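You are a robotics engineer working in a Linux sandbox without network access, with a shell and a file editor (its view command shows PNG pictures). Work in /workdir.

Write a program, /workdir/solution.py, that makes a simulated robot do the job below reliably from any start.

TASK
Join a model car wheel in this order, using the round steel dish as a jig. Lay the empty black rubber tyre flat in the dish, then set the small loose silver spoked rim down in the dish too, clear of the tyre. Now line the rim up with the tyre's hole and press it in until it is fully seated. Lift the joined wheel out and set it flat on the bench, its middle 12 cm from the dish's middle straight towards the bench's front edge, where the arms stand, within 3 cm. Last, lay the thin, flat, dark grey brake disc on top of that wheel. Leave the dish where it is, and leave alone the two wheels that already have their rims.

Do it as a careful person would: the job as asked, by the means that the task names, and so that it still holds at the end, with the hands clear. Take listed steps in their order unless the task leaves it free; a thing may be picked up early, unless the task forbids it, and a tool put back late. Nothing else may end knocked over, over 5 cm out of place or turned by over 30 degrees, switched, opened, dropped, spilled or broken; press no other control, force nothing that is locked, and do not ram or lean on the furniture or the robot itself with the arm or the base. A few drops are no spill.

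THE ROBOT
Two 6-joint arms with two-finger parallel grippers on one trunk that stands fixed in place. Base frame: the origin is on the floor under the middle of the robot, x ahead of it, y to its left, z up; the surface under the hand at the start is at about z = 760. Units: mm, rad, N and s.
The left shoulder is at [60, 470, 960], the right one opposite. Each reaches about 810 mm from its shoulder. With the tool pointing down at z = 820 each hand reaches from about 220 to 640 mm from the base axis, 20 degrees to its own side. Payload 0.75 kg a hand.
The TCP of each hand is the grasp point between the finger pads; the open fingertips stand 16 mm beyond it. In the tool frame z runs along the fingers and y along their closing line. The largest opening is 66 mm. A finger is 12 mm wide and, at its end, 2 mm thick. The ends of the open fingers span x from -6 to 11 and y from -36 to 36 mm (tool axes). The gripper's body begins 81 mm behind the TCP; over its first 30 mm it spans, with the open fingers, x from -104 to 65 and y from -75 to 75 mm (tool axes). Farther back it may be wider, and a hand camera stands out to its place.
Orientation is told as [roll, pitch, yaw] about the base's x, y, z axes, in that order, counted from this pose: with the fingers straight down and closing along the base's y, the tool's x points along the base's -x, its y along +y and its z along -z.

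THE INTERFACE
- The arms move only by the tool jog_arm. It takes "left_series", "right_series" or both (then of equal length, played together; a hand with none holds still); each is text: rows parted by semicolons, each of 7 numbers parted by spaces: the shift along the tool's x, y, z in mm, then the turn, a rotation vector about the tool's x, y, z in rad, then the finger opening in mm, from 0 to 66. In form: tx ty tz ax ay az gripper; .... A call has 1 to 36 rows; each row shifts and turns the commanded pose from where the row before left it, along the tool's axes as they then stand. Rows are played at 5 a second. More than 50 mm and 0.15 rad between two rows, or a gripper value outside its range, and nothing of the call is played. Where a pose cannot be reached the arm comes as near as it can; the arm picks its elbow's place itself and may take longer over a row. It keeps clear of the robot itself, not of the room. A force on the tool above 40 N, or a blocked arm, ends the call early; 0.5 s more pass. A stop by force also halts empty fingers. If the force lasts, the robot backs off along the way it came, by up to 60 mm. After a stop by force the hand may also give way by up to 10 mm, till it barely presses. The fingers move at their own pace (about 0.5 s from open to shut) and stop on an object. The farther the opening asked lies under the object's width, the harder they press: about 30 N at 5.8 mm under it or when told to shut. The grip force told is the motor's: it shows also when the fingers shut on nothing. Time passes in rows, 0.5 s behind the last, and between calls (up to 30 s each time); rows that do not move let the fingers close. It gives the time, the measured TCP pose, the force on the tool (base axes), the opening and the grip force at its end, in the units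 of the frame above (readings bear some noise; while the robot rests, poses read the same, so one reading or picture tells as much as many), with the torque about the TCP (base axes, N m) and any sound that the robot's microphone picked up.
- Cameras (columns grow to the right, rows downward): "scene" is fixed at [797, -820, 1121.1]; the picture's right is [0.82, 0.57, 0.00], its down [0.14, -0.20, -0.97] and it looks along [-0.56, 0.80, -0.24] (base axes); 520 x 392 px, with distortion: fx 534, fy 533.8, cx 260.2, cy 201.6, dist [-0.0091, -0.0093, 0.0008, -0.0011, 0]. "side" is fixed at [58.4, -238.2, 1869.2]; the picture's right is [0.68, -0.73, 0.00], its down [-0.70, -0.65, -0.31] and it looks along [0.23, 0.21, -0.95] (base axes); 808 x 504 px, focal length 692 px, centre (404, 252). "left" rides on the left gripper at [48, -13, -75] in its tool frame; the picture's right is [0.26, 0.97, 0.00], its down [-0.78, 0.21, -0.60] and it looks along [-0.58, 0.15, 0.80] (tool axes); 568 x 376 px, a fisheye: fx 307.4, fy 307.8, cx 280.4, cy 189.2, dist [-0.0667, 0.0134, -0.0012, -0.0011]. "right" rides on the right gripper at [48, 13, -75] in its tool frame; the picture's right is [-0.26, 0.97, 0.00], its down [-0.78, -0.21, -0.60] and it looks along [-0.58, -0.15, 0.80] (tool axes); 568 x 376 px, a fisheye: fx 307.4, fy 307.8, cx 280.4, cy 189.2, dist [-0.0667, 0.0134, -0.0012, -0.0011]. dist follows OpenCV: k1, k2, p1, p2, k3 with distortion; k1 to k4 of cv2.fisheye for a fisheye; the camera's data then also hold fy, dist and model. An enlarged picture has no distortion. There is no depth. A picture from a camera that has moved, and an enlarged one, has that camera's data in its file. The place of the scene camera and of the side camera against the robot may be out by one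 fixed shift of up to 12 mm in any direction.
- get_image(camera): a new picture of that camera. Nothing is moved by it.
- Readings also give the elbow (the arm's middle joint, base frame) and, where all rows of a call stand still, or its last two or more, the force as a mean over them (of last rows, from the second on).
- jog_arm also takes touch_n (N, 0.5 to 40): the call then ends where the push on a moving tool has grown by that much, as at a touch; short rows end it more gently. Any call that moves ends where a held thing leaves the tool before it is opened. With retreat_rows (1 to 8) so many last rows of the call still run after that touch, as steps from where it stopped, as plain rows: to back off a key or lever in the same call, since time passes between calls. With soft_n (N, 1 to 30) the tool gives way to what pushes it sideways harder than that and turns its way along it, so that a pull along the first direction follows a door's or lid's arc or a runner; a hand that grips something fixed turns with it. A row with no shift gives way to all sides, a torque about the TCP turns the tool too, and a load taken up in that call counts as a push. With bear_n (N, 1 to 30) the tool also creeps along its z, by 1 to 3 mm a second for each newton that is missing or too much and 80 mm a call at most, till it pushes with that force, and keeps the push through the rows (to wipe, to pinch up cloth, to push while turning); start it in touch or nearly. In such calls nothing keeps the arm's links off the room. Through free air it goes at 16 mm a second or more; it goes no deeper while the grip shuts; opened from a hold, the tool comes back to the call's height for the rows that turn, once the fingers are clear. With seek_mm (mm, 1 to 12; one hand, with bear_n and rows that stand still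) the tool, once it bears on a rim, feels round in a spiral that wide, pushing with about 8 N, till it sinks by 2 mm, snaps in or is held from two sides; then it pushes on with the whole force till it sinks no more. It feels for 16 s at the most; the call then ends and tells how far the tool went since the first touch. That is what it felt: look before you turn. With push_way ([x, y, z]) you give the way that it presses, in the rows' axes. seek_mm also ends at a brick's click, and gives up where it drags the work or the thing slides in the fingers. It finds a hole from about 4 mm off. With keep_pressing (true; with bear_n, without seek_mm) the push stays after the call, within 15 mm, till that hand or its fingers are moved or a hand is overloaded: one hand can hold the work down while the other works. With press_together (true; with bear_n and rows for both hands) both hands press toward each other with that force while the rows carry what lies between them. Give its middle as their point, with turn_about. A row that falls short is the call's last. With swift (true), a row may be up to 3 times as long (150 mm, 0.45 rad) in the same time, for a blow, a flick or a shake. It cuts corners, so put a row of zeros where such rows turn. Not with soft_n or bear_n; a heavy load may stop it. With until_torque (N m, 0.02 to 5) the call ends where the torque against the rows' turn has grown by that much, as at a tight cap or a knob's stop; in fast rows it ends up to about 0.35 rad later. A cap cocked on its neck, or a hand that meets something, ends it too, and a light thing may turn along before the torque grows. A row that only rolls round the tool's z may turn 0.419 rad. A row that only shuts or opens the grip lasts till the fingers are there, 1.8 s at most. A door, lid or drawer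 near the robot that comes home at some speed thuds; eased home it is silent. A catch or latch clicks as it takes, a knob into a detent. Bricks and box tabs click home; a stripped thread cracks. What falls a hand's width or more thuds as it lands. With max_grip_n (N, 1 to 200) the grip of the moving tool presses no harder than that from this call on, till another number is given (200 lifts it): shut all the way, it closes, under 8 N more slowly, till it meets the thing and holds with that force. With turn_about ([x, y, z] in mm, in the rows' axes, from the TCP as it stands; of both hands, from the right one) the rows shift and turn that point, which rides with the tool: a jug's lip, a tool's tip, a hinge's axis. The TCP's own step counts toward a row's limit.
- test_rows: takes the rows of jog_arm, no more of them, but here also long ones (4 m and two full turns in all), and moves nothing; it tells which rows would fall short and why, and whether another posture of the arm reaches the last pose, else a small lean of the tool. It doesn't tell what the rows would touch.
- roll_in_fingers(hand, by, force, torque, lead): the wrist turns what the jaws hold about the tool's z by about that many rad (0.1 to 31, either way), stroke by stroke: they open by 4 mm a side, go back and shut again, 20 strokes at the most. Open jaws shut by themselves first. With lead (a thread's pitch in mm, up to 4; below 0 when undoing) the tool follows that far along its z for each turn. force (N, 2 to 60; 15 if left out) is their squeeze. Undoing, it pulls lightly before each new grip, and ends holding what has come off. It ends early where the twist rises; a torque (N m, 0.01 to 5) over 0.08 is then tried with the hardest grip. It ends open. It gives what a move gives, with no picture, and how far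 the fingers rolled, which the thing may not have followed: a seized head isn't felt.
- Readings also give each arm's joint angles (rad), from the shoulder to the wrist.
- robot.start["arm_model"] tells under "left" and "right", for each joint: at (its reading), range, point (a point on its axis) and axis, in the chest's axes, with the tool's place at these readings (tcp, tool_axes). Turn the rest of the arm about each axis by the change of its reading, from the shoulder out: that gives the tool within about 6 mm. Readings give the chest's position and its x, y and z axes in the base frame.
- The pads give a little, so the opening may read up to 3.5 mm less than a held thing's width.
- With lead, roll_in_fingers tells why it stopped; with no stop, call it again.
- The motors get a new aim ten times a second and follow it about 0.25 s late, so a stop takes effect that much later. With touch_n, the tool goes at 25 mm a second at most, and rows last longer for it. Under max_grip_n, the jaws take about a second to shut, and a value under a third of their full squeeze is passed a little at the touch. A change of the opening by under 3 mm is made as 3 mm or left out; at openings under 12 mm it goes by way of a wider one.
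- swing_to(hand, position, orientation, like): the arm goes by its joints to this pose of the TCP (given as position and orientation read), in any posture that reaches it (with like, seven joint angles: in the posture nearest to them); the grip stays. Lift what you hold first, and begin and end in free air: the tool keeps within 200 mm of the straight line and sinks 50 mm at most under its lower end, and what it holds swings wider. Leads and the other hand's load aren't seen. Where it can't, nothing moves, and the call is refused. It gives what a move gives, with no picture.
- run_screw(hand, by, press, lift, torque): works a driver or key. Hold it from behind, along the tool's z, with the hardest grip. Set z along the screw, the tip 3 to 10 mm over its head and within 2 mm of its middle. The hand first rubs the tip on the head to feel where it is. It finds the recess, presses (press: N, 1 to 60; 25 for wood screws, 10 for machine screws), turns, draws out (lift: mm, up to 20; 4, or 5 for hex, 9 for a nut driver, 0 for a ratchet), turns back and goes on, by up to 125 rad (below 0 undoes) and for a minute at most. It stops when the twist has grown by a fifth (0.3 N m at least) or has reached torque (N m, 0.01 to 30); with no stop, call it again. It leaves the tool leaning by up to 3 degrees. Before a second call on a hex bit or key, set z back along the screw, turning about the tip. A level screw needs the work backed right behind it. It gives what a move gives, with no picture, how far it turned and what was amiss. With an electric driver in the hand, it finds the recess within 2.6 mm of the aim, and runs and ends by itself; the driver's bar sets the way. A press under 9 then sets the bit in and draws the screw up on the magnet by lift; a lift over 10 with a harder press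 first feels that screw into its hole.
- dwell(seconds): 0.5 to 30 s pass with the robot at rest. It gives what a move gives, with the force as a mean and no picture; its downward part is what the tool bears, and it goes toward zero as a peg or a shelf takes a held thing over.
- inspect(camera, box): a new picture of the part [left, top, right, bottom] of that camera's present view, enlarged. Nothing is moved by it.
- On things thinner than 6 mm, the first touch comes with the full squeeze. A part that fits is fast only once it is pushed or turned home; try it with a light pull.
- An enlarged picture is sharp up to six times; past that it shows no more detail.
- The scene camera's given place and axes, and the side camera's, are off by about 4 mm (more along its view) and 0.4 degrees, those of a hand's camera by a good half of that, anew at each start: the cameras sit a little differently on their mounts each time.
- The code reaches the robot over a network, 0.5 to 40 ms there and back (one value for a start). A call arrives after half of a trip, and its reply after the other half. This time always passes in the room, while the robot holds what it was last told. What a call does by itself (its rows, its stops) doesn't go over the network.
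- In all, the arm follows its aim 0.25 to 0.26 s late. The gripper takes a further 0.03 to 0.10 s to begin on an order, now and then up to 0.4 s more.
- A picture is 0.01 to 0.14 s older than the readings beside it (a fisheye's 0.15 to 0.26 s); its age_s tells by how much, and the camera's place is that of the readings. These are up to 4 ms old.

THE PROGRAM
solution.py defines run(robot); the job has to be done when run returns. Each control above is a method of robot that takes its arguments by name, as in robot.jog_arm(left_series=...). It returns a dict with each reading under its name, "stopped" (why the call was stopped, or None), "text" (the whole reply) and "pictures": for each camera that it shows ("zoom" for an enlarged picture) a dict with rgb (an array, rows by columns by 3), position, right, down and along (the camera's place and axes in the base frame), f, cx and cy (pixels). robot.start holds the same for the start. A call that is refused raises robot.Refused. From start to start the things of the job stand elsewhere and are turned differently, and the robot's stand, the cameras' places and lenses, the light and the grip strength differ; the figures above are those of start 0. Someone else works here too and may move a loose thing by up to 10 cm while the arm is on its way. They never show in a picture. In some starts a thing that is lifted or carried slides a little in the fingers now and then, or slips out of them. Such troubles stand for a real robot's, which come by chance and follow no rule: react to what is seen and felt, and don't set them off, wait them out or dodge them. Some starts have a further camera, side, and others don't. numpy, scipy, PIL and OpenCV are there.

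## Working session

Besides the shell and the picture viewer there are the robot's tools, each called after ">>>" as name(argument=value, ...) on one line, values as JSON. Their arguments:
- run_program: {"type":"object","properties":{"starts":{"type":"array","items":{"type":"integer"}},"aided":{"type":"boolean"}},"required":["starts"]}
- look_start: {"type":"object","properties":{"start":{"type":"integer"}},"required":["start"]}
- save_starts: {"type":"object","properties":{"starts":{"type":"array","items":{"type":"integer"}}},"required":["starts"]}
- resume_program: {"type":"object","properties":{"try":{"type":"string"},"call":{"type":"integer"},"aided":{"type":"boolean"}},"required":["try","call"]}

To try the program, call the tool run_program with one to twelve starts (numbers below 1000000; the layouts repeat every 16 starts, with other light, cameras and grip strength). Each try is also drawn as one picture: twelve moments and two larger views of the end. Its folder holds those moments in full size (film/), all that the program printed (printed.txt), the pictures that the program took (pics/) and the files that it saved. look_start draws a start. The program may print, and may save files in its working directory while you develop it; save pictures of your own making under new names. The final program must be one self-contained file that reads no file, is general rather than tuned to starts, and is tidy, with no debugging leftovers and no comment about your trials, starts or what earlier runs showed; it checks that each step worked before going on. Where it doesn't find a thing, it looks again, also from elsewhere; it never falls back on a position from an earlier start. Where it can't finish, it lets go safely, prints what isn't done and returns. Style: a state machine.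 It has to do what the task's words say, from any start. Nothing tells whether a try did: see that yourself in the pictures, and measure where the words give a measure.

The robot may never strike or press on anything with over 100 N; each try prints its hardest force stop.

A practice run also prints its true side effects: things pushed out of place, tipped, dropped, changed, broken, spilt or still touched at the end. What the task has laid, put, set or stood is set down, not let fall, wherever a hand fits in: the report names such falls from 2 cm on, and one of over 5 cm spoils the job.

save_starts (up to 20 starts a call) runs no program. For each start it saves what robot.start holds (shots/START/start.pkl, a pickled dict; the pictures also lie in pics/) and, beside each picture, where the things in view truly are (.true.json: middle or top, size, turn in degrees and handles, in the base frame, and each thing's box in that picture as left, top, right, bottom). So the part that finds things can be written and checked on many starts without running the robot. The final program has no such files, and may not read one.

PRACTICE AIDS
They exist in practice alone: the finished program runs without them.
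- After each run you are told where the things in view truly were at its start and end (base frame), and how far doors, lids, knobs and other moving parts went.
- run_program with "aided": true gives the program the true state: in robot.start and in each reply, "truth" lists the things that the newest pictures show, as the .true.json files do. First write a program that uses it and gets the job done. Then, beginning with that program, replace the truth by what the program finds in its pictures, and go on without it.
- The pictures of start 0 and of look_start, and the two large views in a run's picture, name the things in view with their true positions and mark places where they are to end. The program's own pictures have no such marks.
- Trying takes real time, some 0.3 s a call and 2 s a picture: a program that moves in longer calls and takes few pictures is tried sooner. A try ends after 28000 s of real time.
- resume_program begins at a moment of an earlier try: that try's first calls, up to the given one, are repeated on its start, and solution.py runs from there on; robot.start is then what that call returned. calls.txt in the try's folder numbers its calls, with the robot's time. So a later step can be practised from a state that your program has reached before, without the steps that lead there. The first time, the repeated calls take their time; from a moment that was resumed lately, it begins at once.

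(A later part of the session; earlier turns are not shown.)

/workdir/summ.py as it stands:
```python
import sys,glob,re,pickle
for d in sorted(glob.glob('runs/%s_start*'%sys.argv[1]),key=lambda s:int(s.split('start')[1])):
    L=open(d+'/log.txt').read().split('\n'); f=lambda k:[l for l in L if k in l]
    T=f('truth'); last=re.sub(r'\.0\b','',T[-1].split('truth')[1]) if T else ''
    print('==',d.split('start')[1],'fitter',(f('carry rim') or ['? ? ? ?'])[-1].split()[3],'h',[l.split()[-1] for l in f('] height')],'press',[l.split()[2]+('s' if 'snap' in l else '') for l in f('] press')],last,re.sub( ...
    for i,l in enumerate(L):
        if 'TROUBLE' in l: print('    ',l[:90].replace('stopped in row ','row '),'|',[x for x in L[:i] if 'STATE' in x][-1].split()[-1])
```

```bash
cd /workdir && ls && wc -l src/*.py && python3 summ.py 017 && cat build.sh devrun.py
```

```text
__pycache__
build.sh
cal1.py
cal2.py
core.py
dev.py
devrun.py
ex.py
fing.py
jarm.py
kin.py
lib.py
mont.py
obs.pkl
pics
pv.py
rect.py
runs
shots
showp.py
solution.py
src
start0
summ.py
t2.py
t_ba.py
t_cover.py
t_scan.py
t_spoke.py
t_tau.py
t_tau2.py
v
vis.py
  109 src/a_kin.py
  301 src/b_vis.py
  244 src/c_arm.py
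   63 src/d_map.py
  146 src/e_find.py
  162 src/f_hands.py
  255 src/g_job.py
 1280 total
== 0 fitter left h ['9.34'] press ['10s', '16s']  disc rim-tyre [0 0 0] disc-tyre [1 -1 6] tyre-dish [-121 0 -3] dish [475 -13 768] tilt (0 0 0) final [0.8 -0.2 10.0] [-0.6 -0.9 0.0]
== 2 fitter right h ['13.60', '9.27'] press ['10s', '16s']  disc rim-tyre [0 0 0] disc-tyre [0 0 6] tyre-dish [-119 1 -3] dish [483 -32 768] tilt (0 0 0) final [1.0 0.2 10.0] [-0.1 0.9 0.0]
== 3 fitter right h ['9.47'] press ['10s']  disc rim-tyre [0 0 0] disc-tyre [1 1 6] tyre-dish [-118 2 -3] dish [476 -45 768] tilt (0 0 0) final [1.8 1.0 10.0] [1.3 1.8 0.0]
== 5 fitter left h ['9.17'] press ['10s', '16s']  disc rim-tyre [0 0 0] disc-tyre [0 0 6] tyre-dish [-119 0 -3] dish [474 31 768] tilt (0 0 0) final [-0.8 0.2 10.0] [0.9 -1.4 0.0]
     [143] TROUBLE the disc isn't where it was | lay_disc
     [157] TROUBLE the disc isn't where it was | lay_disc
== 7 fitter right h ['9.05'] press ['10s', '16s']  disc rim-tyre [0 0 0] disc-tyre [1 0 6] tyre-dish [-119 1 -3] dish [478 -82 768] tilt (0 0 0) final [1.2 0.8 10.0] [0.8 1.3 0.0]
     [48] TROUBLE the tyre isn't where it was | lay_tyre
== 13 fitter right h ['9.15'] press ['10s', '16s']  disc rim-tyre [0 0 0] disc-tyre [0 -1 6] tyre-dish [-120 1 -3] dish [478 -23 768] tilt (0 0 0) final [0.0 -0.8 10.0] [-0.5 1.2 0.0]
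#!/bin/bash
cd /workdir; cat src/[a-z]_*.py > core.py
import sys; sys.path.insert(0,'/workdir')
import core, traceback
from core import *
from dev import *
def fmt(a):
    if isinstance(a,(float,np.floating)): return '%.2f'%a
    if isinstance(a,dict): return '{'+', '.join('%s %s'%(k,fmt(v)) for k,v in a.items())+'}'
    if isinstance(a,(list,tuple)): return '('+' '.join(fmt(v) for v in a)+')'
    if isinstance(a,np.ndarray): return '['+' '.join('%.1f'%v for v in a.ravel())+']'
    return str(a)
def go(robot,repeat=0,J=Job):
    px=Proxy(robot)
    def dbg(*a):
        if a[0]=='STATE': px.tag=a[1]
        px.say(*map(fmt,a))
    def truth(name):
        if len(px.truth)==4: dbg('  truth',name,'rim-tyre',px.T('rim')-px.T('tyre'),'disc-tyre',px.T('disc')-px.T('tyre'),'tyre-dish',px.T('tyre')-px.T('dish'),'dish',px.T('dish'),'tilt',[px.truth[k].get('tilt') for k in('rim','tyre','disc')])
    def state(job,arm,R,held,name):
        c=arm.tip()+arm.tool()[1]@R.T@held; ty=job.marks['tyre'].foot; B=rot_z(arm.bearing(ty))
        v=arm.zoom(ty+10*UP,24); f,q,sn=fit_outline(v,search_outline(v,ty,'tyre',7,.5),'tyre')
        dbg('  '+name,'depth %.1f'%(FLOOR+10-c[2]),'rel',((c-f)@B)[:2],'tyre',((f-ty)@B)[:2],'q%.2f/%.2f'%(q,sn),*((px.T('rim')-px.T('tyre'),px.truth['rim']['tilt'],px.truth['tyre']['tilt'],px.T('dish')[:2]) if px.truth else ()))
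    core.dbg=dbg; core.dbg_truth=truth; core.dbg_state=state; core.dbg_again=lambda k:k<repeat
    core.dbg_extra=lambda A:A.reply['text'].split('chest axes')[1].split(']]')[1].strip()
    try:
        job=J(px); px.arms={a.side:a for a in job.arms}; job.run()
    finally: px.save()
```

```bash
cd /workdir && cat src/a_kin.py src/b_vis.py
```

```text
from collections import namedtuple

import cv2
import numpy as np
from scipy.ndimage import map_coordinates
from scipy.optimize import least_squares, minimize
from scipy.spatial.transform import Rotation

# ---------------------------------------------------------------- kinematics

SIGN = {"right": 1, "left": -1}
UP = np.array([0.0, 0.0, 1.0])
TOOL_DOWN = np.diag([-1.0, 1.0, -1.0])
UPPER_ARM = np.array([60.0, 0.0, 300.0])
FOREARM = 300.0
WRIST_TO_TCP = 199.8


def rot_y(a):
    c, s = np.cos(a), np.sin(a)
    return np.array([[c, 0, s], [0, 1, 0], [-s, 0, c]])


def rot_z(a):
    c, s = np.cos(a), np.sin(a)
    return np.array([[c, -s, 0], [s, c, 0], [0, 0, 1.0]])


def unit(v):
    return v / np.linalg.norm(v)


def gap(a, b):
    """Distance of two points as seen from above."""
    return float(np.hypot(a[0] - b[0], a[1] - b[1]))


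def level(point, z):
    return np.array([point[0], point[1], z], float)


def shoulder(side):
    return np.array([60.0, -470.0 * SIGN[side], 960.0])


def forward(side, q):
    """Position and axes of the TCP at six joint angles."""
    m = SIGN[side]
    R = rot_z(m * q[0]) @ rot_y(q[1])
    p = shoulder(side) + R @ UPPER_ARM
    R = R @ rot_y(q[2])
    p = p + R[:, 2] * FOREARM
    R = R @ rot_z(m * q[3]) @ rot_y(q[4]) @ rot_z(m * q[5])
    return p + R[:, 2] * WRIST_TO_TCP, R


def inverse(side, p, R, roll_near=2.0):
    """Joint angles for a TCP pose, elbow up; None where it is out of reach."""
    m = SIGN[side]
    w = p - R[:, 2] * WRIST_TO_TCP - shoulder(side)
    heading, radius = np.arctan2(w[1], w[0]), np.hypot(w[0], w[1])
    upper, crank = np.linalg.norm(UPPER_ARM), np.arctan2(UPPER_ARM[0], UPPER_ARM[2])
    cos_bend = (w @ w - upper ** 2 - FOREARM ** 2) / (2 * upper * FOREARM)
    if abs(cos_bend) > 1:
        return None
    bend = np.arccos(cos_bend)
    lift = np.arctan2(radius, w[2]) - np.arctan2(FOREARM * np.sin(bend), upper + FOREARM * cos_bend)
    W = (rot_z(heading) @ rot_y(lift + bend)).T @ R
    roll = m * np.arctan2(W[2, 1], -W[2, 0])
    roll += 2 * np.pi * np.round((roll_near - roll) / (2 * np.pi))
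    return np.array([m * heading, lift - crank, bend + crank, m * np.arctan2(W[1, 2], W[0, 2]),
                     np.arccos(np.clip(W[2, 2], -1, 1)), roll])


def trunk_clearance(side, q):
    """How near the arm comes to the trunk's axis, from the shoulder to the wrist."""
    p, R = forward(side, q)
    links = np.linspace(shoulder(side), p - R[:, 2] * WRIST_TO_TCP, 12)
    return np.hypot(links[:, 0], links[:, 1]).min()


def leaned(heading, lean):
    """Tool axes with level jaws, the fingers leaning towards `heading` and the camera above them."""
    return rot_z(heading) @ rot_y(np.pi - lean) @ rot_z(np.pi)


def jacobian(side, q):
    """How the TCP shifts (mm) and turns (rad) for a turn of each joint."""
    p, R = forward(side, q)
    moved = [forward(side, q + 1e-4 * step) for step in np.eye(6)]
    return np.array([np.r_[p1 - p, turn_between(R, R1)] for p1, R1 in moved]).T / 1e-4


def turn_between(R0, R1):
    return Rotation.from_matrix(R1 @ R0.T).as_rotvec()


def read_pose(reply, side):
    axes = Rotation.from_euler("xyz", reply[side + "_orientation"]).as_matrix() @ TOOL_DOWN
    return np.array(reply[side + "_position"], float), axes


def read_joints(reply, side):
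    """The coarse joint readings, refined by the finer reading of the pose."""
    q = np.array(reply[side + "_joint angles"], float)[[0, 1, 3, 4, 5, 6]]
    (p, R), (p_read, R_read) = forward(side, q), read_pose(reply, side)
    weights = np.array([0.006] * 3 + [1.5] * 3)
    J = weights[:, None] * jacobian(side, q)
    return q + np.linalg.solve(J.T @ J + np.eye(6), J.T @ (weights * np.r_[p_read - p, turn_between(R, R_read)]))
# -------------------------------------------------------------------- vision

# Each part is a stack of level circles (radius, height above its foot).
OUTLINES = {
    "tyre": [(13.33, 2.6), (10.6, 10.0), (13.33, 7.4)],
    "rim": [(7.4, 0.0), (7.75, 7.7)],
    "disc": [(6.5, 0.0), (6.5, 1.8)],
    "dish": [(43.2, 16.5)],
}
# Between two radii a part's top is within these shares of the brightness round it.
SHADES = {"tyre": (9, 11.5, 0, 0.45), "disc": (0, 4, 0, 0.55), "dish": (0, 26, 0.3, 2)}
SPOKE_HEIGHT = 7.3
DISC_HEIGHT = 3.0
TURNS = np.linspace(0, 2 * np.pi, 120, endpoint=False)
OUTWARD = np.stack([np.cos(TURNS), np.sin(TURNS), 0 * TURNS], 1)

# One finger in tool axes, y counted outward from its pad: three edges near the tip and two hulls.
FINGER_EDGES = [((6.0, 0, 16), (-1.0, 0, 16)), ((-3.2, 0.2, 14), (-13.2, 2.9, -14)),
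                ((7.85, 2.9, 14), (12.6, 13.5, -10))]
FINGER_HULLS = [
    np.array([[7.45, 0, 16], [7.45, 2.05, 16], [-2.45, 0, 16], [-2.45, 2.05, 16],
              [19, 5.7, -42], [19, 27.6, -42], [-26, 6.5, -50], [-26, 31, -50]]),
    np.array([[x, y, z] for x, z in ((19, -36), (27, -43), (27, -66), (-30, -66), (-26, -50))
              for y in (6.5, 32)]),
]


def mark_height(kind):
    """How high above its foot lies what a picture shows of a part."""
    return SPOKE_HEIGHT if kind == "rim" else np.mean([h for _, h in OUTLINES[kind]])


def to_pixels(picture, v):
    """Pixel places of points given in the camera's axes."""
    x, y, z = v[..., 0], v[..., 1], v[..., 2]
    if picture.get("model") == "fisheye":
        r = np.maximum(np.hypot(x, y), 1e-9)
        a = np.arctan2(r, z)
        k = picture["dist"]
        scale = a * (1 + k[0] * a ** 2 + k[1] * a ** 4 + k[2] * a ** 6 + k[3] * a ** 8) / r
        scale = np.where(a < 1.3, scale, 10 / r)
    else:
        scale = 1 / np.maximum(z, 1e-3)
    return np.stack([picture["cx"] + picture["f"] * x * scale,
                     picture["cy"] + picture.get("fy", picture["f"]) * y * scale], -1)


def on_finger(points, side, opening):
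    return np.asarray(points, float) * [1, side, 1] + [0, side * opening / 2, 0]


def grey(picture):
    return cv2.GaussianBlur(picture["rgb"].astype(np.float32).mean(2), (0, 0), 0.7)


def pick_values(image, pixels, order=1):
    return map_coordinates(image, [pixels[..., 1], pixels[..., 0]], order=order)


def fit_fingertips(picture, origin, axes, opening):
    """The camera's true place on the hand, from the fingers' edges; also the share of edges that fit."""
    image = np.log(grey(picture) + 5)
    share = np.linspace(0, 1, 12)[:, None]
    points, normals = [], []
    for side in (-1, 1):
        inside = to_pixels(picture, (on_finger([2, 2, 6], side, opening) - origin) @ axes)
        for a, b in FINGER_EDGES:
            edge = on_finger(a + share * np.subtract(b, a), side, opening)
            px = to_pixels(picture, (edge - origin) @ axes)
            normal = unit((px[-1] - px[0])[::-1] * [1, -1])
            points.append(edge)
            normals.append(np.tile(normal * np.sign(normal @ (px.mean(0) - inside)), (len(edge), 1)))
    points, normals = np.vstack(points), np.vstack(normals)
    px_per_mm = picture["f"] / 100

    across = np.arange(-7, 7.1, 0.5)
    places = origin + np.stack(np.meshgrid(across, across, np.arange(-12, 12.1, 3)), -1).reshape(-1, 3) @ axes.T
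    px = to_pixels(picture, (points - places[:, None]) @ axes)
    step = normals * 0.5 * px_per_mm
    contrast = np.clip(pick_values(image, px + step) - pick_values(image, px - step), 0, 0.6)
    origin = places[contrast.mean(1).argmax()]

    image = grey(picture)
    for span in (1.2, 0.6):
        t = np.arange(-span * px_per_mm, span * px_per_mm, 0.25)
        px = to_pixels(picture, (points - origin) @ axes)
        values = pick_values(image, px[:, None] + normals[:, None] * t[:, None])
        edge = px + normals * t[2:-2][(values[:, 4:] - values[:, :-4]).argmax(1)][:, None]
        fit = least_squares(lambda o: ((to_pixels(picture, (points - o) @ axes) - edge) * normals).sum(1),
                            origin, loss="cauchy", f_scale=0.7)
        origin = fit.x
    return origin, float(np.mean(np.abs(fit.fun) < 0.2 * px_per_mm))


def finger_mask(picture, origin, axes, opening, margin):
    mask = np.zeros(picture["rgb"].shape[:2], np.uint8)
    for side in (-1, 1):
        for hull in FINGER_HULLS:
            corners = on_finger(hull, side, opening)
            chords = [corners[:, None] + (corners - corners[:, None]) * t for t in (0, 0.25, 0.5)]
            v = (np.reshape(chords, (-1, 3)) - origin) @ axes
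            px = np.clip(to_pixels(picture, v[v[:, 2] > 0.35 * np.hypot(v[:, 0], v[:, 1])]), -2e4, 2e4)
            if len(px) > 2:
                cv2.fillConvexPoly(mask, cv2.convexHull(px.astype(np.int32)), 1)
    size = 2 * int(np.ceil(margin * picture["f"] / 100)) + 1
    return cv2.dilate(mask, cv2.getStructuringElement(cv2.MORPH_ELLIPSE, (size, size)))


class View:
    """A hand camera's picture with the camera's true pose; the fingers are masked out."""

    def __init__(self, picture, origin, axes, hidden):
        self.picture, self.origin, self.axes = picture, origin, axes
        self.image = grey(picture)
        self.free = (hidden == 0).astype(np.uint8)
        if picture.get("model") == "fisheye":
            rows, columns = np.indices(hidden.shape)
            self.free[np.hypot(columns - picture["cx"], rows - picture["cy"]) > 0.9 * picture["f"]] = 0
        self.free[[0, -1]] = 0
        self.free[:, [0, -1]] = 0

    def pixels(self, points):
        return to_pixels(self.picture, (np.asarray(points, float) - self.origin) @ self.axes)

    def sample(self, points):
        """Brightness at points in space, and whether each of them is in sight."""
        px = self.pixels(points)
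        return pick_values(self.image, px), pick_values(self.free, px, order=0) > 0

    def resolution(self, point):
        return np.linalg.norm(point - self.origin) / self.picture["f"]

    def on_level(self, point, z):
        """Where the line of sight through a point meets a level."""
        return self.origin + (point - self.origin) * (z - self.origin[2]) / (point[2] - self.origin[2])

    def plan(self, corner, size, step):
        """A level patch redrawn as seen from straight above; x runs along the columns."""
        x, y = np.meshgrid(np.arange(0, size[0], step), np.arange(0, size[1], step))
        values, seen = self.sample(corner + np.stack([x, y, 0 * x], -1))
        return values.astype(np.float32), seen


def silhouette(eye, foot, kind, z):
    """A part's outline as thrown from the eye onto the level z, one point for each outward direction."""
    radii, heights = np.array(OUTLINES[kind]).T
    centres = foot + heights[:, None] * UP
    scale = (z - eye[2]) / (centres[:, 2] - eye[2])
    centres, radii = eye + (centres - eye) * scale[:, None], radii * scale
    outer = (OUTWARD @ centres.T + radii).argmax(1)
    return centres[outer] + OUTWARD * radii[outer, None]


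def search_outline(view, foot, kind, reach, step):
    """The place within reach where a part's outline has most brightness outside and least inside."""
    ring, out = silhouette(view.origin, foot, kind, foot[2] + OUTLINES[kind][-1][1])[::3], OUTWARD[::3]
    grid = np.arange(-reach, reach + 0.01, step)
    shifts = np.stack(np.meshgrid(grid, grid, [0]), -1).reshape(-1, 1, 3)
    outside, seen_outside = view.sample(shifts + ring + out * step)
    inside, seen_inside = view.sample(shifts + ring - out * step)
    contrast = np.clip(np.log((outside + 5) / (inside + 5)), -0.1, 0.3) * (seen_outside & seen_inside)
    return foot + shifts[contrast.mean(1).argmax(), 0]


def fit_outline(view, foot, kind):
    """Refine a part's foot on its outline, whose size may tell of a slightly different height.

    Gives the foot on its given level, and the shares of the outline that fit and that are in sight.
    """
    given, height = foot[2], mark_height(kind)
    pixel = view.resolution(foot)
    leeway = 0.025 * np.linalg.norm(foot - view.origin)
    for span in (2.5, 1.2, 0.6):
        span = max(span, 2.5 * pixel)
        z = foot[2] + OUTLINES[kind][-1][1]
        ring = silhouette(view.origin, foot, kind, z)
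        t = np.arange(-span, span, pixel / 4)
        values, seen = view.sample(ring[:, None] + OUTWARD[:, None] * t[:, None])
        rise = values[:, 6:] - values[:, :-6]
        seen = seen.all(1)
        good = seen & (rise.max(1) > 0.04 * values.mean(1))
        if good.sum() < 20:
            return level(foot, given), 0.0, seen.mean()
        edge = ring + OUTWARD * t[3:-3][rise.argmax(1)][:, None]
        scale = max(span / 6, pixel / 2)

        def misses(x):
            radial = ((silhouette(view.origin, x, kind, z) - edge) * OUTWARD).sum(1)[good]
            return np.r_[radial, np.full(16, (x[2] - given) / leeway * scale / 4)]

        fit = least_squares(misses, foot, loss="cauchy", f_scale=scale)
        foot = fit.x
    tolerance = max(0.3, 0.7 * pixel, 0.02 * OUTLINES[kind][0][0])
    fits = np.sum(np.abs(fit.fun[:-16]) < tolerance) / len(TURNS) * (abs(foot[2] - given) < 6 * leeway)
    return level(view.on_level(foot + height * UP, given + height), given), fits, seen.mean()


def spokedness(view, hubs):
    """For each point, the share of the variation round it that repeats eight times a turn."""
    turns = np.linspace(0, 2 * np.pi, 64, endpoint=False)
    rings = np.arange(2.4, 6.3, 0.6)[:, None, None] * np.stack([np.cos(turns), np.sin(turns), 0 * turns], 1)
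    values, seen = view.sample(np.asarray(hubs)[..., None, None, :] + rings)
    values = np.log(values + 10)
    mean = (values * seen).sum(-1, keepdims=True) / np.maximum(seen.sum(-1, keepdims=True), 1)
    power = np.abs(np.fft.rfft((values - mean) * seen)[..., 3:28]) ** 2
    spokes = power[..., 5::8].sum(-1) / (power.sum(-1) + 0.3)
    return spokes.mean(-1)


def find_spokes(view, foot, reach):
    """The foot of the rim whose spoked face lies within reach, and how clear the spokes are."""
    grid = np.arange(-reach, reach + 0.01, 0.5)
    hubs = foot + SPOKE_HEIGHT * UP + np.stack(np.meshgrid(grid, grid, [0]), -1).reshape(-1, 3)
    hub = hubs[spokedness(view, hubs).argmax()]
    fit = minimize(lambda xy: -spokedness(view, level(xy, hub[2])), hub[:2], method="Nelder-Mead",
                   options={"initial_simplex": hub[:2] + np.array([[0, 0], [0.3, 0], [0, 0.3]]), "xatol": 0.02})
    return level(fit.x, foot[2]), -float(fit.fun)


def find_bore(view, foot, reach):
    """The foot of the disc whose dark centre hole lies within reach, and how clear the hole is."""
    grid = np.arange(-reach, reach + 0.01, 0.25)
    feet = foot + np.stack(np.meshgrid(grid, grid, [0]), -1).reshape(-1, 1, 3)
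    hole, in_sight = view.sample(feet + DISC_HEIGHT * UP + 0.4 * OUTWARD[::20])
    hub = view.sample(feet + DISC_HEIGHT * UP + 1.6 * OUTWARD[::8])[0]
    clarity = np.log((hub.min(1) + 3) / (hole.mean(1) + 3)) * in_sight.all(1)
    return feet[clarity.argmax(), 0], float(clarity.max())


def darkness(view, foot, kind, inner, outer):
    """Brightness between two radii on a part's top, as a share of the brightness round the part."""
    radius, height = OUTLINES[kind][-1]
    top = foot + height * UP
    inside, seen = view.sample(top + np.linspace(inner, outer, 5)[:, None, None] * OUTWARD)
    around, seen_around = view.sample(silhouette(view.origin, foot, kind, top[2]) + 4 * OUTWARD)
    if seen.sum() < 30 or seen_around.sum() < 10:
        return 1.0
    return float(inside[seen].mean() / np.percentile(around[seen_around], 70))


def scan(view, corner, size):
    """What in a wide picture may be one of the parts: a list of (kind, foot)."""
    values, seen = view.plan(corner + 4 * UP, size, 1.0)
    if seen.sum() < 1000:
        return []
    values[~seen] = 0
    bench = cv2.morphologyEx(cv2.blur(values, (3, 3)), cv2.MORPH_CLOSE, np.ones((41, 41), np.uint8))
    ratio = np.where(seen, values / np.maximum(bench, 1), 1)
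    found = []

    def blobs(limit):
        mask = cv2.morphologyEx((ratio < limit).astype(np.uint8), cv2.MORPH_CLOSE,
                                cv2.getStructuringElement(cv2.MORPH_ELLIPSE, (7, 7)))
        for contour in cv2.findContours(mask, cv2.RETR_LIST, cv2.CHAIN_APPROX_NONE)[0]:
            centre, radius = cv2.minEnclosingCircle(contour)
            if cv2.contourArea(cv2.convexHull(contour)) > 0.4 * np.pi * radius ** 2:
                yield corner + [centre[0], centre[1], 0], radius

    def add(kind, foot, reach, least):
        if any(k == kind and gap(f, foot) < 6 for k, f in found):
            return
        foot, fits, in_sight = fit_outline(view, search_outline(view, foot, kind, reach, 1.0), kind)
        if fits > least and fits > 0.65 * in_sight:
            inner, outer, darkest, lightest = SHADES[kind]
            if darkest < darkness(view, foot, kind, inner, outer) < lightest:
                found.append((kind, foot))

    for foot, radius in blobs(0.5):
        if 10 < radius < 20:
            add("tyre", foot, 4, 0.5)
        if 4.5 < radius < 10:
            add("disc", foot, 3, 0.5)
    for limit in (0.7, 0.85):
        for foot, radius in blobs(limit):
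            if 5 < radius < 16 and all(gap(f, foot) > 10 for k, f in found if k != "disc"):
                if view.sample(foot + 5 * OUTWARD + 7 * UP)[1].all():
                    found.append(("rim", foot))
    for foot in dish_votes(view, corner, size):
        add("dish", foot, 5, 0.4)
    return found


def dish_votes(view, corner, size, step=2.0):
    """The likeliest places for the dish: rings of its size that are darker inside than outside."""
    radius, height = OUTLINES["dish"][0]
    values, seen = view.plan(corner + height * UP, size, step)
    seen = cv2.erode(seen.astype(np.uint8), np.ones((3, 3), np.uint8))
    slopes = [cv2.Sobel(np.log(values + 5), cv2.CV_32F, *d, ksize=3) * seen for d in ((1, 0), (0, 1))]
    steep = np.maximum(np.hypot(*slopes), 0.4)
    y, x = np.mgrid[-26:27, -26:27] * step
    r = np.maximum(np.hypot(x, y), 1)
    ring = np.exp(-((r - radius) / 2.5) ** 2)
    votes = sum(cv2.filter2D(s / steep, -1, ring * d / r / ring.sum(), borderType=cv2.BORDER_CONSTANT)
                for s, d in zip(slopes, (x, y)))
    for _ in range(2):
        row, column = np.unravel_index(votes.argmax(), votes.shape)
        if votes[row, column] > 0.15:
            yield corner + [column * step, row * step, 0]
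        cv2.circle(votes, (int(column), int(row)), 12, 0, -1)
```

```bash
cd /workdir && cat src/c_arm.py src/d_map.py src/e_find.py
```

```text
# ----------------------------------------------------------------------- arm

# A joint slides only once its aim lies farther from it than its dead band, counted from its sag.
DEAD_BAND = np.array([2.1, 19.0, 8.0, 3.5, 4.5, 4.0]) * 1e-3
SAG = np.array([0, -11.0, 0, 0, 0, 0]) * 1e-3
STIFFNESS = np.array([150.0, 165.0, 190.0, 25.0, 95.0, 10.0])
IDLE_TORQUE = np.array([0, 0.8, 0.1, 0, 0, 0])
TORQUE_TRUST = np.array([0.3, 1.0, 1.0, 0.7, 1.0, 0.0])
WORTH_MOVING = np.array([0.4, 0.6, 3.0, 4.0, 1.2, 8.0]) * 1e-3
FINE_JOINTS = [0, 1, 4]
WAIST, SHOULDER = np.eye(6)[:2]
JAW_TURN = 0.3
TRUNK_ROOM = 213.0
TIP_CORNER = np.array([-2.45, 0.0, 16.0])
TIP_HALF_WIDTH = 4.95
TIPS_BOX = [170, 50, 400, 200]


class Trouble(Exception):
    """A step went wrong, or the robot ended a move early."""


def tip_offset(R):
    """From the TCP to the grip's middle, level with the fingertips' lowest corner and nearer to it as they lean."""
    slant = abs(R[2, 0])
    heel = TIP_HALF_WIDTH * np.exp(-slant / 0.4)
    return R @ TIP_CORNER + heel * (R[:, 0] - slant * UP)


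class Arm:
    """One arm with its camera. `errors` holds its true joint angles less the read ones, and its stand's shift."""

    def __init__(self, robot, side):
        self.robot, self.side = robot, side
        self.errors = np.zeros(9)
        self.opening = 66.0
        self.heard = ""
        self.note(robot.start)
        self.aim = self.joints.copy()
        p, R = read_pose(robot.start, side)
        picture = robot.start["pictures"][side]
        self.eye = (picture["position"] - p) @ R
        self.eye_axes = R.T @ np.stack([picture["right"], picture["down"], picture["along"]], 1)
        self.wide = None

    def note(self, reply):
        self.joints = read_joints(reply, self.side)
        self.width = reply[self.side + "_grip_width"]
        self.heard += reply.get("heard") or ""
        self.reply = reply

    def tool(self, joints=None, errors=None):
        errors = self.errors if errors is None else errors
        p, R = forward(self.side, (self.joints if joints is None else joints) + errors[:6])
        return p + errors[6:], R

    def tip(self, joints=None, errors=None):
        p, R = self.tool(joints, errors)
        return p + tip_offset(R)

    def camera(self, joints=None, errors=None):
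        p, R = self.tool(joints, errors)
        return p + R @ self.eye, R @ self.eye_axes

    def solve(self, point, R):
        """Joint readings that bring the fingertips to a point; None if that strains the arm."""
        q = inverse(self.side, point - tip_offset(R) - self.errors[6:], R)
        if q is None:
            return None
        q -= self.errors[:6]
        easy = q[2] > 0.6 and q[4] > 0.25 and abs(q[3]) < 1.5 and abs(q[5]) < 2.97
        return q if easy and trunk_clearance(self.side, q) > TRUNK_ROOM else None

    def bearing(self, point):
        offset = point - shoulder(self.side)
        return np.arctan2(offset[1], offset[0])

    def grasp_axes(self, point, lean):
        return leaned(self.bearing(point) + SIGN[self.side] * JAW_TURN, lean)

    def least_lean(self, point, elbow=0.95):
        """The most upright lean at which the fingertips reach a point and the air above it, the elbow well bent."""
        for lean in np.radians(np.arange(0, 50, 1.0)):
            R = self.grasp_axes(point, lean)
            low, high = self.solve(point, R), self.solve(point + 45 * UP, R)
            if low is not None and high is not None and low[2] > elbow:
                return lean
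        return np.inf

    def play(self, aims, rest=1, **options):
        """Send the joints' aims as rows, split where a step is too long for one."""
        rows, start = [], self.aim
        for aim in aims:
            (p0, R0), (p1, R1) = forward(self.side, start), forward(self.side, aim)
            parts = int(max(np.linalg.norm(p1 - p0) / 44, Rotation.from_matrix(R0.T @ R1).magnitude() / 0.13)) + 1
            for part in range(1, parts + 1):
                p1, R1 = forward(self.side, start + (aim - start) * part / parts)
                rows.append([*((p1 - p0) @ R0), *Rotation.from_matrix(R0.T @ R1).as_rotvec(), self.opening])
                p0, R0 = p1, R1
            start = aim
        rows += [[0] * 6 + [self.opening]] * rest
        self.aim, self.wide = start, None
        for first in range(0, len(rows), 36):
            text = ";".join(" ".join(f"{x:.6f}" for x in row) for row in rows[first:first + 36])
            self.note(self.robot.jog_arm(**{self.side + "_series": text}, **options))
            if self.reply["stopped"]:
                self.aim = self.joints + SAG + self.slack() * (TORQUE_TRUST > 0)
                raise Trouble(self.reply["stopped"])

    def slack(self):
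        """How far each joint's aim lies from the joint, as its motor's torque tells."""
        J = jacobian(self.side, self.joints)
        at_wrist = J[:3].T - np.cross(J[3:].T, forward(self.side, self.joints)[1][:, 2] * WRIST_TO_TCP)
        torque = at_wrist @ self.reply[self.side + "_force"] / 1000 + J[3:].T @ self.reply[self.side + "_ft_torque"]
        return (IDLE_TORQUE - torque) / STIFFNESS

    def resync(self, trust):
        """In free air the friction in the force reading tells where the joints' aims lie."""
        slack = np.clip(self.aim - self.joints - SAG, -2 * DEAD_BAND, 2 * DEAD_BAND)
        self.aim = self.joints + SAG + slack + trust * TORQUE_TRUST * (self.slack() - slack)

    def follow(self, path):
        """Run through joint angles, each joint aimed past its dead band."""
        aims, reached, way = [], self.joints, np.zeros(6)
        for q in path:
            moves = np.abs(q - reached) > np.where(np.sign(q - reached) == way, 0, WORTH_MOVING)
            way = np.where(moves, np.sign(q - reached), way)
            reached = np.where(moves, q, reached)
            aims.append(reached + SAG + way * DEAD_BAND)
        far = np.abs(path[-1] - self.joints).max() > 0.25
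        self.play(aims, rest=2)
        self.resync(0.6 if far else 0.25)

    def go(self, point, R=None, pace=25.0):
        """Take the fingertips along a straight line, at about `pace` mm a row, easing in at the end."""
        start, R0 = self.tip(), self.tool()[1]
        R = R0 if R is None else R
        goal = self.solve(point, R)
        if goal is None:
            raise Trouble(f"the {self.side} hand can't reach {np.round(point)}")
        count = int(max(np.linalg.norm(point - start) / pace, np.abs(goal - self.joints).max() / 0.12) * 1.4) + 2
        path = []
        for share in np.sin(np.linspace(0, np.pi / 2, count + 1)[1:]):
            q = self.joints + (goal - self.joints) * share
            for _ in range(2):
                q = q + self.fine_step(start + (point - start) * share - self.tip(q), q)
            path.append(q)
        self.follow(path)

    def fine_step(self, shift, q):
        """The turns of waist, shoulder and wrist that shift the fingertips by a small step."""
        tip = self.tip(q)
        slopes = np.stack([self.tip(q + 1e-3 * np.eye(6)[j]) - tip for j in FINE_JOINTS], 1) / 1e-3
        step = np.zeros(6)
        step[FINE_JOINTS] = np.linalg.solve(slopes, shift)
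        return step

    def turn_joints(self, step):
        """A small step; the joints that have no part in it are aimed at the middle of their dead band."""
        way = np.sign(step) * (np.abs(step) > WORTH_MOVING)
        slack = way * np.maximum(way * (self.aim - self.joints - SAG), 0.85 * DEAD_BAND)
        self.play([self.joints + SAG + slack + np.abs(way) * step])

    def nudge(self, shift):
        self.turn_joints(self.fine_step(shift, self.joints))
        self.resync(0.2)

    def slope(self, point):
        """The way on which the shoulder alone lifts the fingertips from a point, for one mm of height."""
        arm = point - shoulder(self.side)
        return UP - level(arm, 0) * arm[2] / (arm[0] ** 2 + arm[1] ** 2)

    def line_up(self, point, within, tries=4):
        """Bring the fingertips onto the line on which they will sink to a point."""
        for _ in range(tries):
            tip = self.tip()
            miss = point + (tip[2] - point[2]) * self.slope(point) - tip
            if np.linalg.norm(miss) < within:
                return True
            self.nudge(miss)
        return False

    def sink(self, z, beyond=6.0):
        """Lower the hand by the shoulder alone till it bears lightly on the level z; tells how far above z it ends."""
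        tip = self.tip()
        drop = max(tip[2] - z, 0) + beyond
        turn = drop / gap(tip, shoulder(self.side))
        self.play([self.joints + SAG + SHOULDER * (DEAD_BAND + turn * share)
                   for share in np.linspace(0, 1, int(drop / 2) + 2)], rest=2)
        return self.tip()[2] - z

    def sweep(self, distance):
        """Take the load off the fingertips and swing them sideways by the waist, to the left if above zero."""
        turn = abs(distance) / gap(self.tip(), shoulder(self.side))
        way = WAIST * SIGN[self.side] * np.sign(distance)
        eased = self.joints + SAG - 0.7 * DEAD_BAND * SHOULDER
        self.play([eased] * 4 + [eased + way * (DEAD_BAND + turn * share) for share in np.linspace(0.2, 1, 4)])

    def push_down(self, forces):
        """Aim the joints so that their springs press the fingertips straight down, with each force in turn."""
        J = jacobian(self.side, self.joints)
        levers = (J[:3].T + np.cross(J[3:].T, tip_offset(forward(self.side, self.joints)[1]))) / 1000
        self.play([self.joints + SAG - force * levers[:, 2] / STIFFNESS for force in forces], rest=3)
        return self.reply[self.side + "_force"][2]

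    def relax(self):
        """Take the load off the fingertips without lifting them."""
        self.play([self.joints + SAG - 0.35 * DEAD_BAND * SHOULDER], rest=2)

    def set_fingers(self, opening, rest=4, **options):
        self.opening = float(np.clip(opening, 0, 66))
        self.play([], rest, **options)

    def view_of(self, picture):
        hidden = finger_mask(picture, self.eye, self.eye_axes, self.width, 1.2)
        return View(picture, *self.camera(), hidden)

    def look(self):
        """The wide view from where the hand stands."""
        if self.wide is None:
            self.wide = self.robot.get_image(camera=self.side)["pictures"][self.side]
        return self.view_of(self.wide)

    def zoom(self, point, radius):
        """An enlarged view round a point; None where the point lies outside the picture."""
        origin, axes = self.camera()
        lens = self.robot.start["pictures"][self.side]
        u, v = to_pixels(lens, (point - origin) @ axes)
        height, width = lens["rgb"].shape[:2]
        half = min(max(40, radius * lens["f"] / np.linalg.norm(point - origin)), u, v, width - u, height - v)
        if half < 25:
            return None
        box = [int(x) for x in (u - half, v - half, u + half, v + half)]
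        return self.view_of(self.robot.inspect(camera=self.side, box=box)["pictures"]["zoom"])

    def find_eye(self):
        """Measure where the camera sits on the hand; tells whether the fingertips showed clearly."""
        picture = self.robot.inspect(camera=self.side, box=TIPS_BOX)["pictures"]["zoom"]
        eye, share = fit_fingertips(picture, self.eye, self.eye_axes, self.width)
        if share > 0.6:
            self.eye = eye
        return share > 0.6


# ----------------------------------------------------------------------- map

BENCH = 760.0
ERROR_SPREAD = np.array([0.01, 0.012, 0.012, 0.04, 0.04, 0.05, 5.0, 5.0, 5.0])


class Mark:
    """A part at one resting place."""

    def __init__(self, kind, foot):
        self.kind, self.foot = kind, np.array(foot, float)


class Map:
    """Fits the arms' errors and the parts' places together to all that was seen and felt."""

    def __init__(self, arms):
        self.arms, self.sightings, self.touches = list(arms), [], []

    def sight(self, arm, view, mark, foot, spread):
        ray = unit((foot + mark_height(mark.kind) * UP - view.origin) @ view.axes)
        self.sightings.append((arm, arm.joints, mark, ray, spread))

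    def touch(self, arm, z):
        self.touches.append((arm, arm.joints, z))

    def forget(self, count):
        """Keep only the first sightings; the later ones may show a part that was on the move."""
        del self.sightings[count:]
        self.fit()

    def fit(self):
        """Updates arms and marks; gives each sighting's miss in mm."""
        marks = list({id(s[2]): s[2] for s in self.sightings}.values())
        split = 9 * len(self.arms)

        def misses(x):
            errors = dict(zip(self.arms, x[:split].reshape(-1, 9) * ERROR_SPREAD))
            places = dict(zip(marks, x[split:].reshape(-1, 2)))
            cameras, sights = {}, []
            for arm, joints, mark, ray, _ in self.sightings:
                if id(joints) not in cameras:
                    cameras[id(joints)] = arm.camera(joints, errors[arm])
                origin, axes = cameras[id(joints)]
                v = (level(places[mark], mark.foot[2] + mark_height(mark.kind)) - origin) @ axes
                sights.append(v - ray * (v @ ray))
            return np.array(sights), np.array([arm.tip(q, errors[arm])[2] - z for arm, q, z in self.touches])

        def cost(x, scale):
            sights, touches = misses(x)
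            sights = sights / np.array([s[4] for s in self.sightings])[:, None]
            size = np.maximum((sights ** 2).sum(1, keepdims=True), 1e-9) / scale ** 2
            return np.r_[(sights * np.sqrt(np.log1p(size) / size)).ravel(), np.arcsinh(touches / 0.5), x[:split]]

        x = np.concatenate([arm.errors / ERROR_SPREAD for arm in self.arms] + [m.foot[:2] for m in marks])
        for scale in (10.0, 2.0):
            x = least_squares(cost, x, args=(scale,), max_nfev=12, ftol=1e-4).x
        for arm, errors in zip(self.arms, x[:split].reshape(-1, 9)):
            arm.errors = errors * ERROR_SPREAD
        for mark, place in zip(marks, x[split:].reshape(-1, 2)):
            mark.foot[:2] = place
        return np.linalg.norm(misses(x)[0], axis=1)


# -------------------------------------------------------------------- search

FLOOR = BENCH + 3.7
FLOOR_RADIUS = 28.5
TYRE_HEIGHT = 10.0
AREA = np.array([195.0, -350.0, BENCH]), (415, 700)

# Places for the left hand; the right one takes their mirror images.
PARKING = np.array([330.0, 350.0, 900.0])
LOOKOUTS = np.array([[380, 170, 880], [540, 130, 890], [510, 70, 880], [400, 100, 890], [330, -30, 880.0]])
MORE_LOOKOUTS = np.array([[440, 260, 860], [260, 110, 860], [370, 50, 840], [470, 90, 830], [300, 270, 870.0]])
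LOOKOUT_LEAN = 0.5


def measure(arm, kind, guess, reach, clarity=0.33):
    """Look closely for a part that lies flat within reach of a guess; gives the view and its foot, or None."""
    view = arm.look() if kind == "dish" else arm.zoom(guess + 5 * UP, OUTLINES[kind][0][0] + reach + 5)
    if view is None:
        return None
    if kind == "rim":
        foot, spokes = find_spokes(view, guess, reach)
        dbg("   measure rim", foot - guess, spokes)
        found = spokes > clarity
    elif kind == "disc" and guess[2] > FLOOR + 2:
        foot, bore = find_bore(view, guess, reach)
        dbg("   measure bore", foot - guess, bore)
        found = bore > 0.55
    else:
        foot, fits, in_sight = fit_outline(view, search_outline(view, guess, kind, reach, 0.7), kind)
        dbg("   measure", kind, foot - guess, fits, in_sight)
        found = fits > max(0.18, 0.6 * in_sight)
    return (view, foot) if found and gap(foot, guess) < 1.5 * reach else None


def has_spokes(view, foot):
    return find_spokes(view, foot, 2)[1] > 0.33


class Search:
    """Knows where the parts lie, and looks for those that are missing."""

    def __init__(self, robot):
        self.arms = [Arm(robot, "left"), Arm(robot, "right")]
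        self.map = Map(self.arms)
        self.marks, self.last_seen = {}, {}
        self.parked, self.eye_known = set(), set()
        self.looks = dict.fromkeys(self.arms, 0)

    def other(self, arm):
        return self.arms[arm is self.arms[0]]

    def own_side(self, arm, point):
        return point * [1, -SIGN[arm.side], 1]

    def rise(self, arm, z=BENCH + 45):
        if arm.tip()[2] < z - 8:
            arm.go(level(arm.tip(), z), pace=10)

    def park(self, arm):
        if arm not in self.parked:
            self.rise(arm)
            point = self.own_side(arm, PARKING)
            arm.go(point, arm.grasp_axes(point, 0), pace=40)
            self.parked.add(arm)

    def use(self, arm):
        self.park(self.other(arm))
        self.parked.discard(arm)

    def near(self, kind, point, distance):
        return kind in self.marks and gap(point, self.marks[kind].foot) < distance

    def ground(self, point):
        """A point dropped onto what lies under it: the dish's floor or the bench."""
        return level(point, FLOOR if self.near("dish", point, FLOOR_RADIUS + 5) else BENCH)

    def record(self, arm, kind, view, foot, gate=0, spread=0.3):
        """Add a sighting to a part's mark; outside the gate the part has been moved and gets a new mark."""
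        if not self.near(kind, foot, gate):
            self.marks[kind] = Mark(kind, foot)
        self.map.sight(arm, view, self.marks[kind], foot, spread)

    def lose(self, kind, where):
        self.marks.pop(kind, None)
        self.last_seen[kind] = where

    def is_ours(self, kind, view, foot):
        """Tells the empty tyre, the bare rim and the disc from each other and from a finished wheel."""
        if kind == "rim":
            return darkness(view, foot - 2 * UP, "tyre", 10.5, 12.5) > 0.3
        if kind == "disc" or kind == "tyre" and kind not in self.last_seen:
            return not has_spokes(view, foot)
        return True

    def guesses(self, kind, found, gate):
        """Where to look closely for a part, each place with its reach."""
        places = [(foot if kind == "dish" else self.ground(foot), 6) for k, foot in found if k == kind]
        if kind in self.marks:
            return [place for place in places if self.near(kind, place[0], gate)]
        if kind != "dish" and kind in self.last_seen and self.near("dish", self.last_seen[kind], 90):
            places.append((level(self.marks["dish"].foot, FLOOR), FLOOR_RADIUS - OUTLINES[kind][0][0] + 2))
        if kind == "disc" and kind in self.last_seen and self.near("tyre", self.last_seen[kind], 30):
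            places.append((self.marks["tyre"].foot + TYRE_HEIGHT * UP, 9))
        return places

    def look_from(self, arm, point, kinds):
        """Take a hand to a lookout and mark which of these kinds of part its camera sees."""
        self.use(arm)
        self.rise(arm)
        arm.opening = 66.0 if arm in self.eye_known else 40.0
        arm.go(point, arm.grasp_axes(point, max(LOOKOUT_LEAN, arm.least_lean(point, 0.8))), pace=40)
        if arm not in self.eye_known:
            if arm.find_eye():
                self.eye_known.add(arm)
            arm.set_fingers(66)
        gate = 60 if self.looks[arm] < len(LOOKOUTS) else 15
        self.looks[arm] += 1
        found = scan(arm.look(), *AREA)
        dbg("look", arm.side, point, arm in self.eye_known, [(k, f[:2].round()) for k, f in found])
        for kind in kinds:
            for guess, reach in self.guesses(kind, found, gate):
                seen = measure(arm, kind, guess, reach)
                if seen and self.is_ours(kind, *seen):
                    self.record(arm, kind, *seen, gate, 0.4)
                    break
        if self.map.sightings:
            self.map.fit()

    def survey(self):
        for arm in self.arms:
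            for point in LOOKOUTS:
                self.look_from(arm, self.own_side(arm, point), ("dish", "tyre", "rim", "disc"))

    def locate(self, kind):
        """A part's foot; if it has no mark, look round the place where it was last, then everywhere."""
        lookouts = [(arm, self.own_side(arm, p)) for arm in self.arms for p in np.vstack([MORE_LOOKOUTS, LOOKOUTS])]
        if kind in self.last_seen:
            lookouts.sort(key=lambda at: gap(at[1], self.last_seen[kind]) + 60 * (at[0] in self.parked))
        for arm, point in lookouts:
            if kind not in self.marks:
                self.look_from(arm, point, [kind])
        if kind not in self.marks:
            raise Trouble(f"the {kind} is nowhere to be seen")
        return self.marks[kind].foot
```

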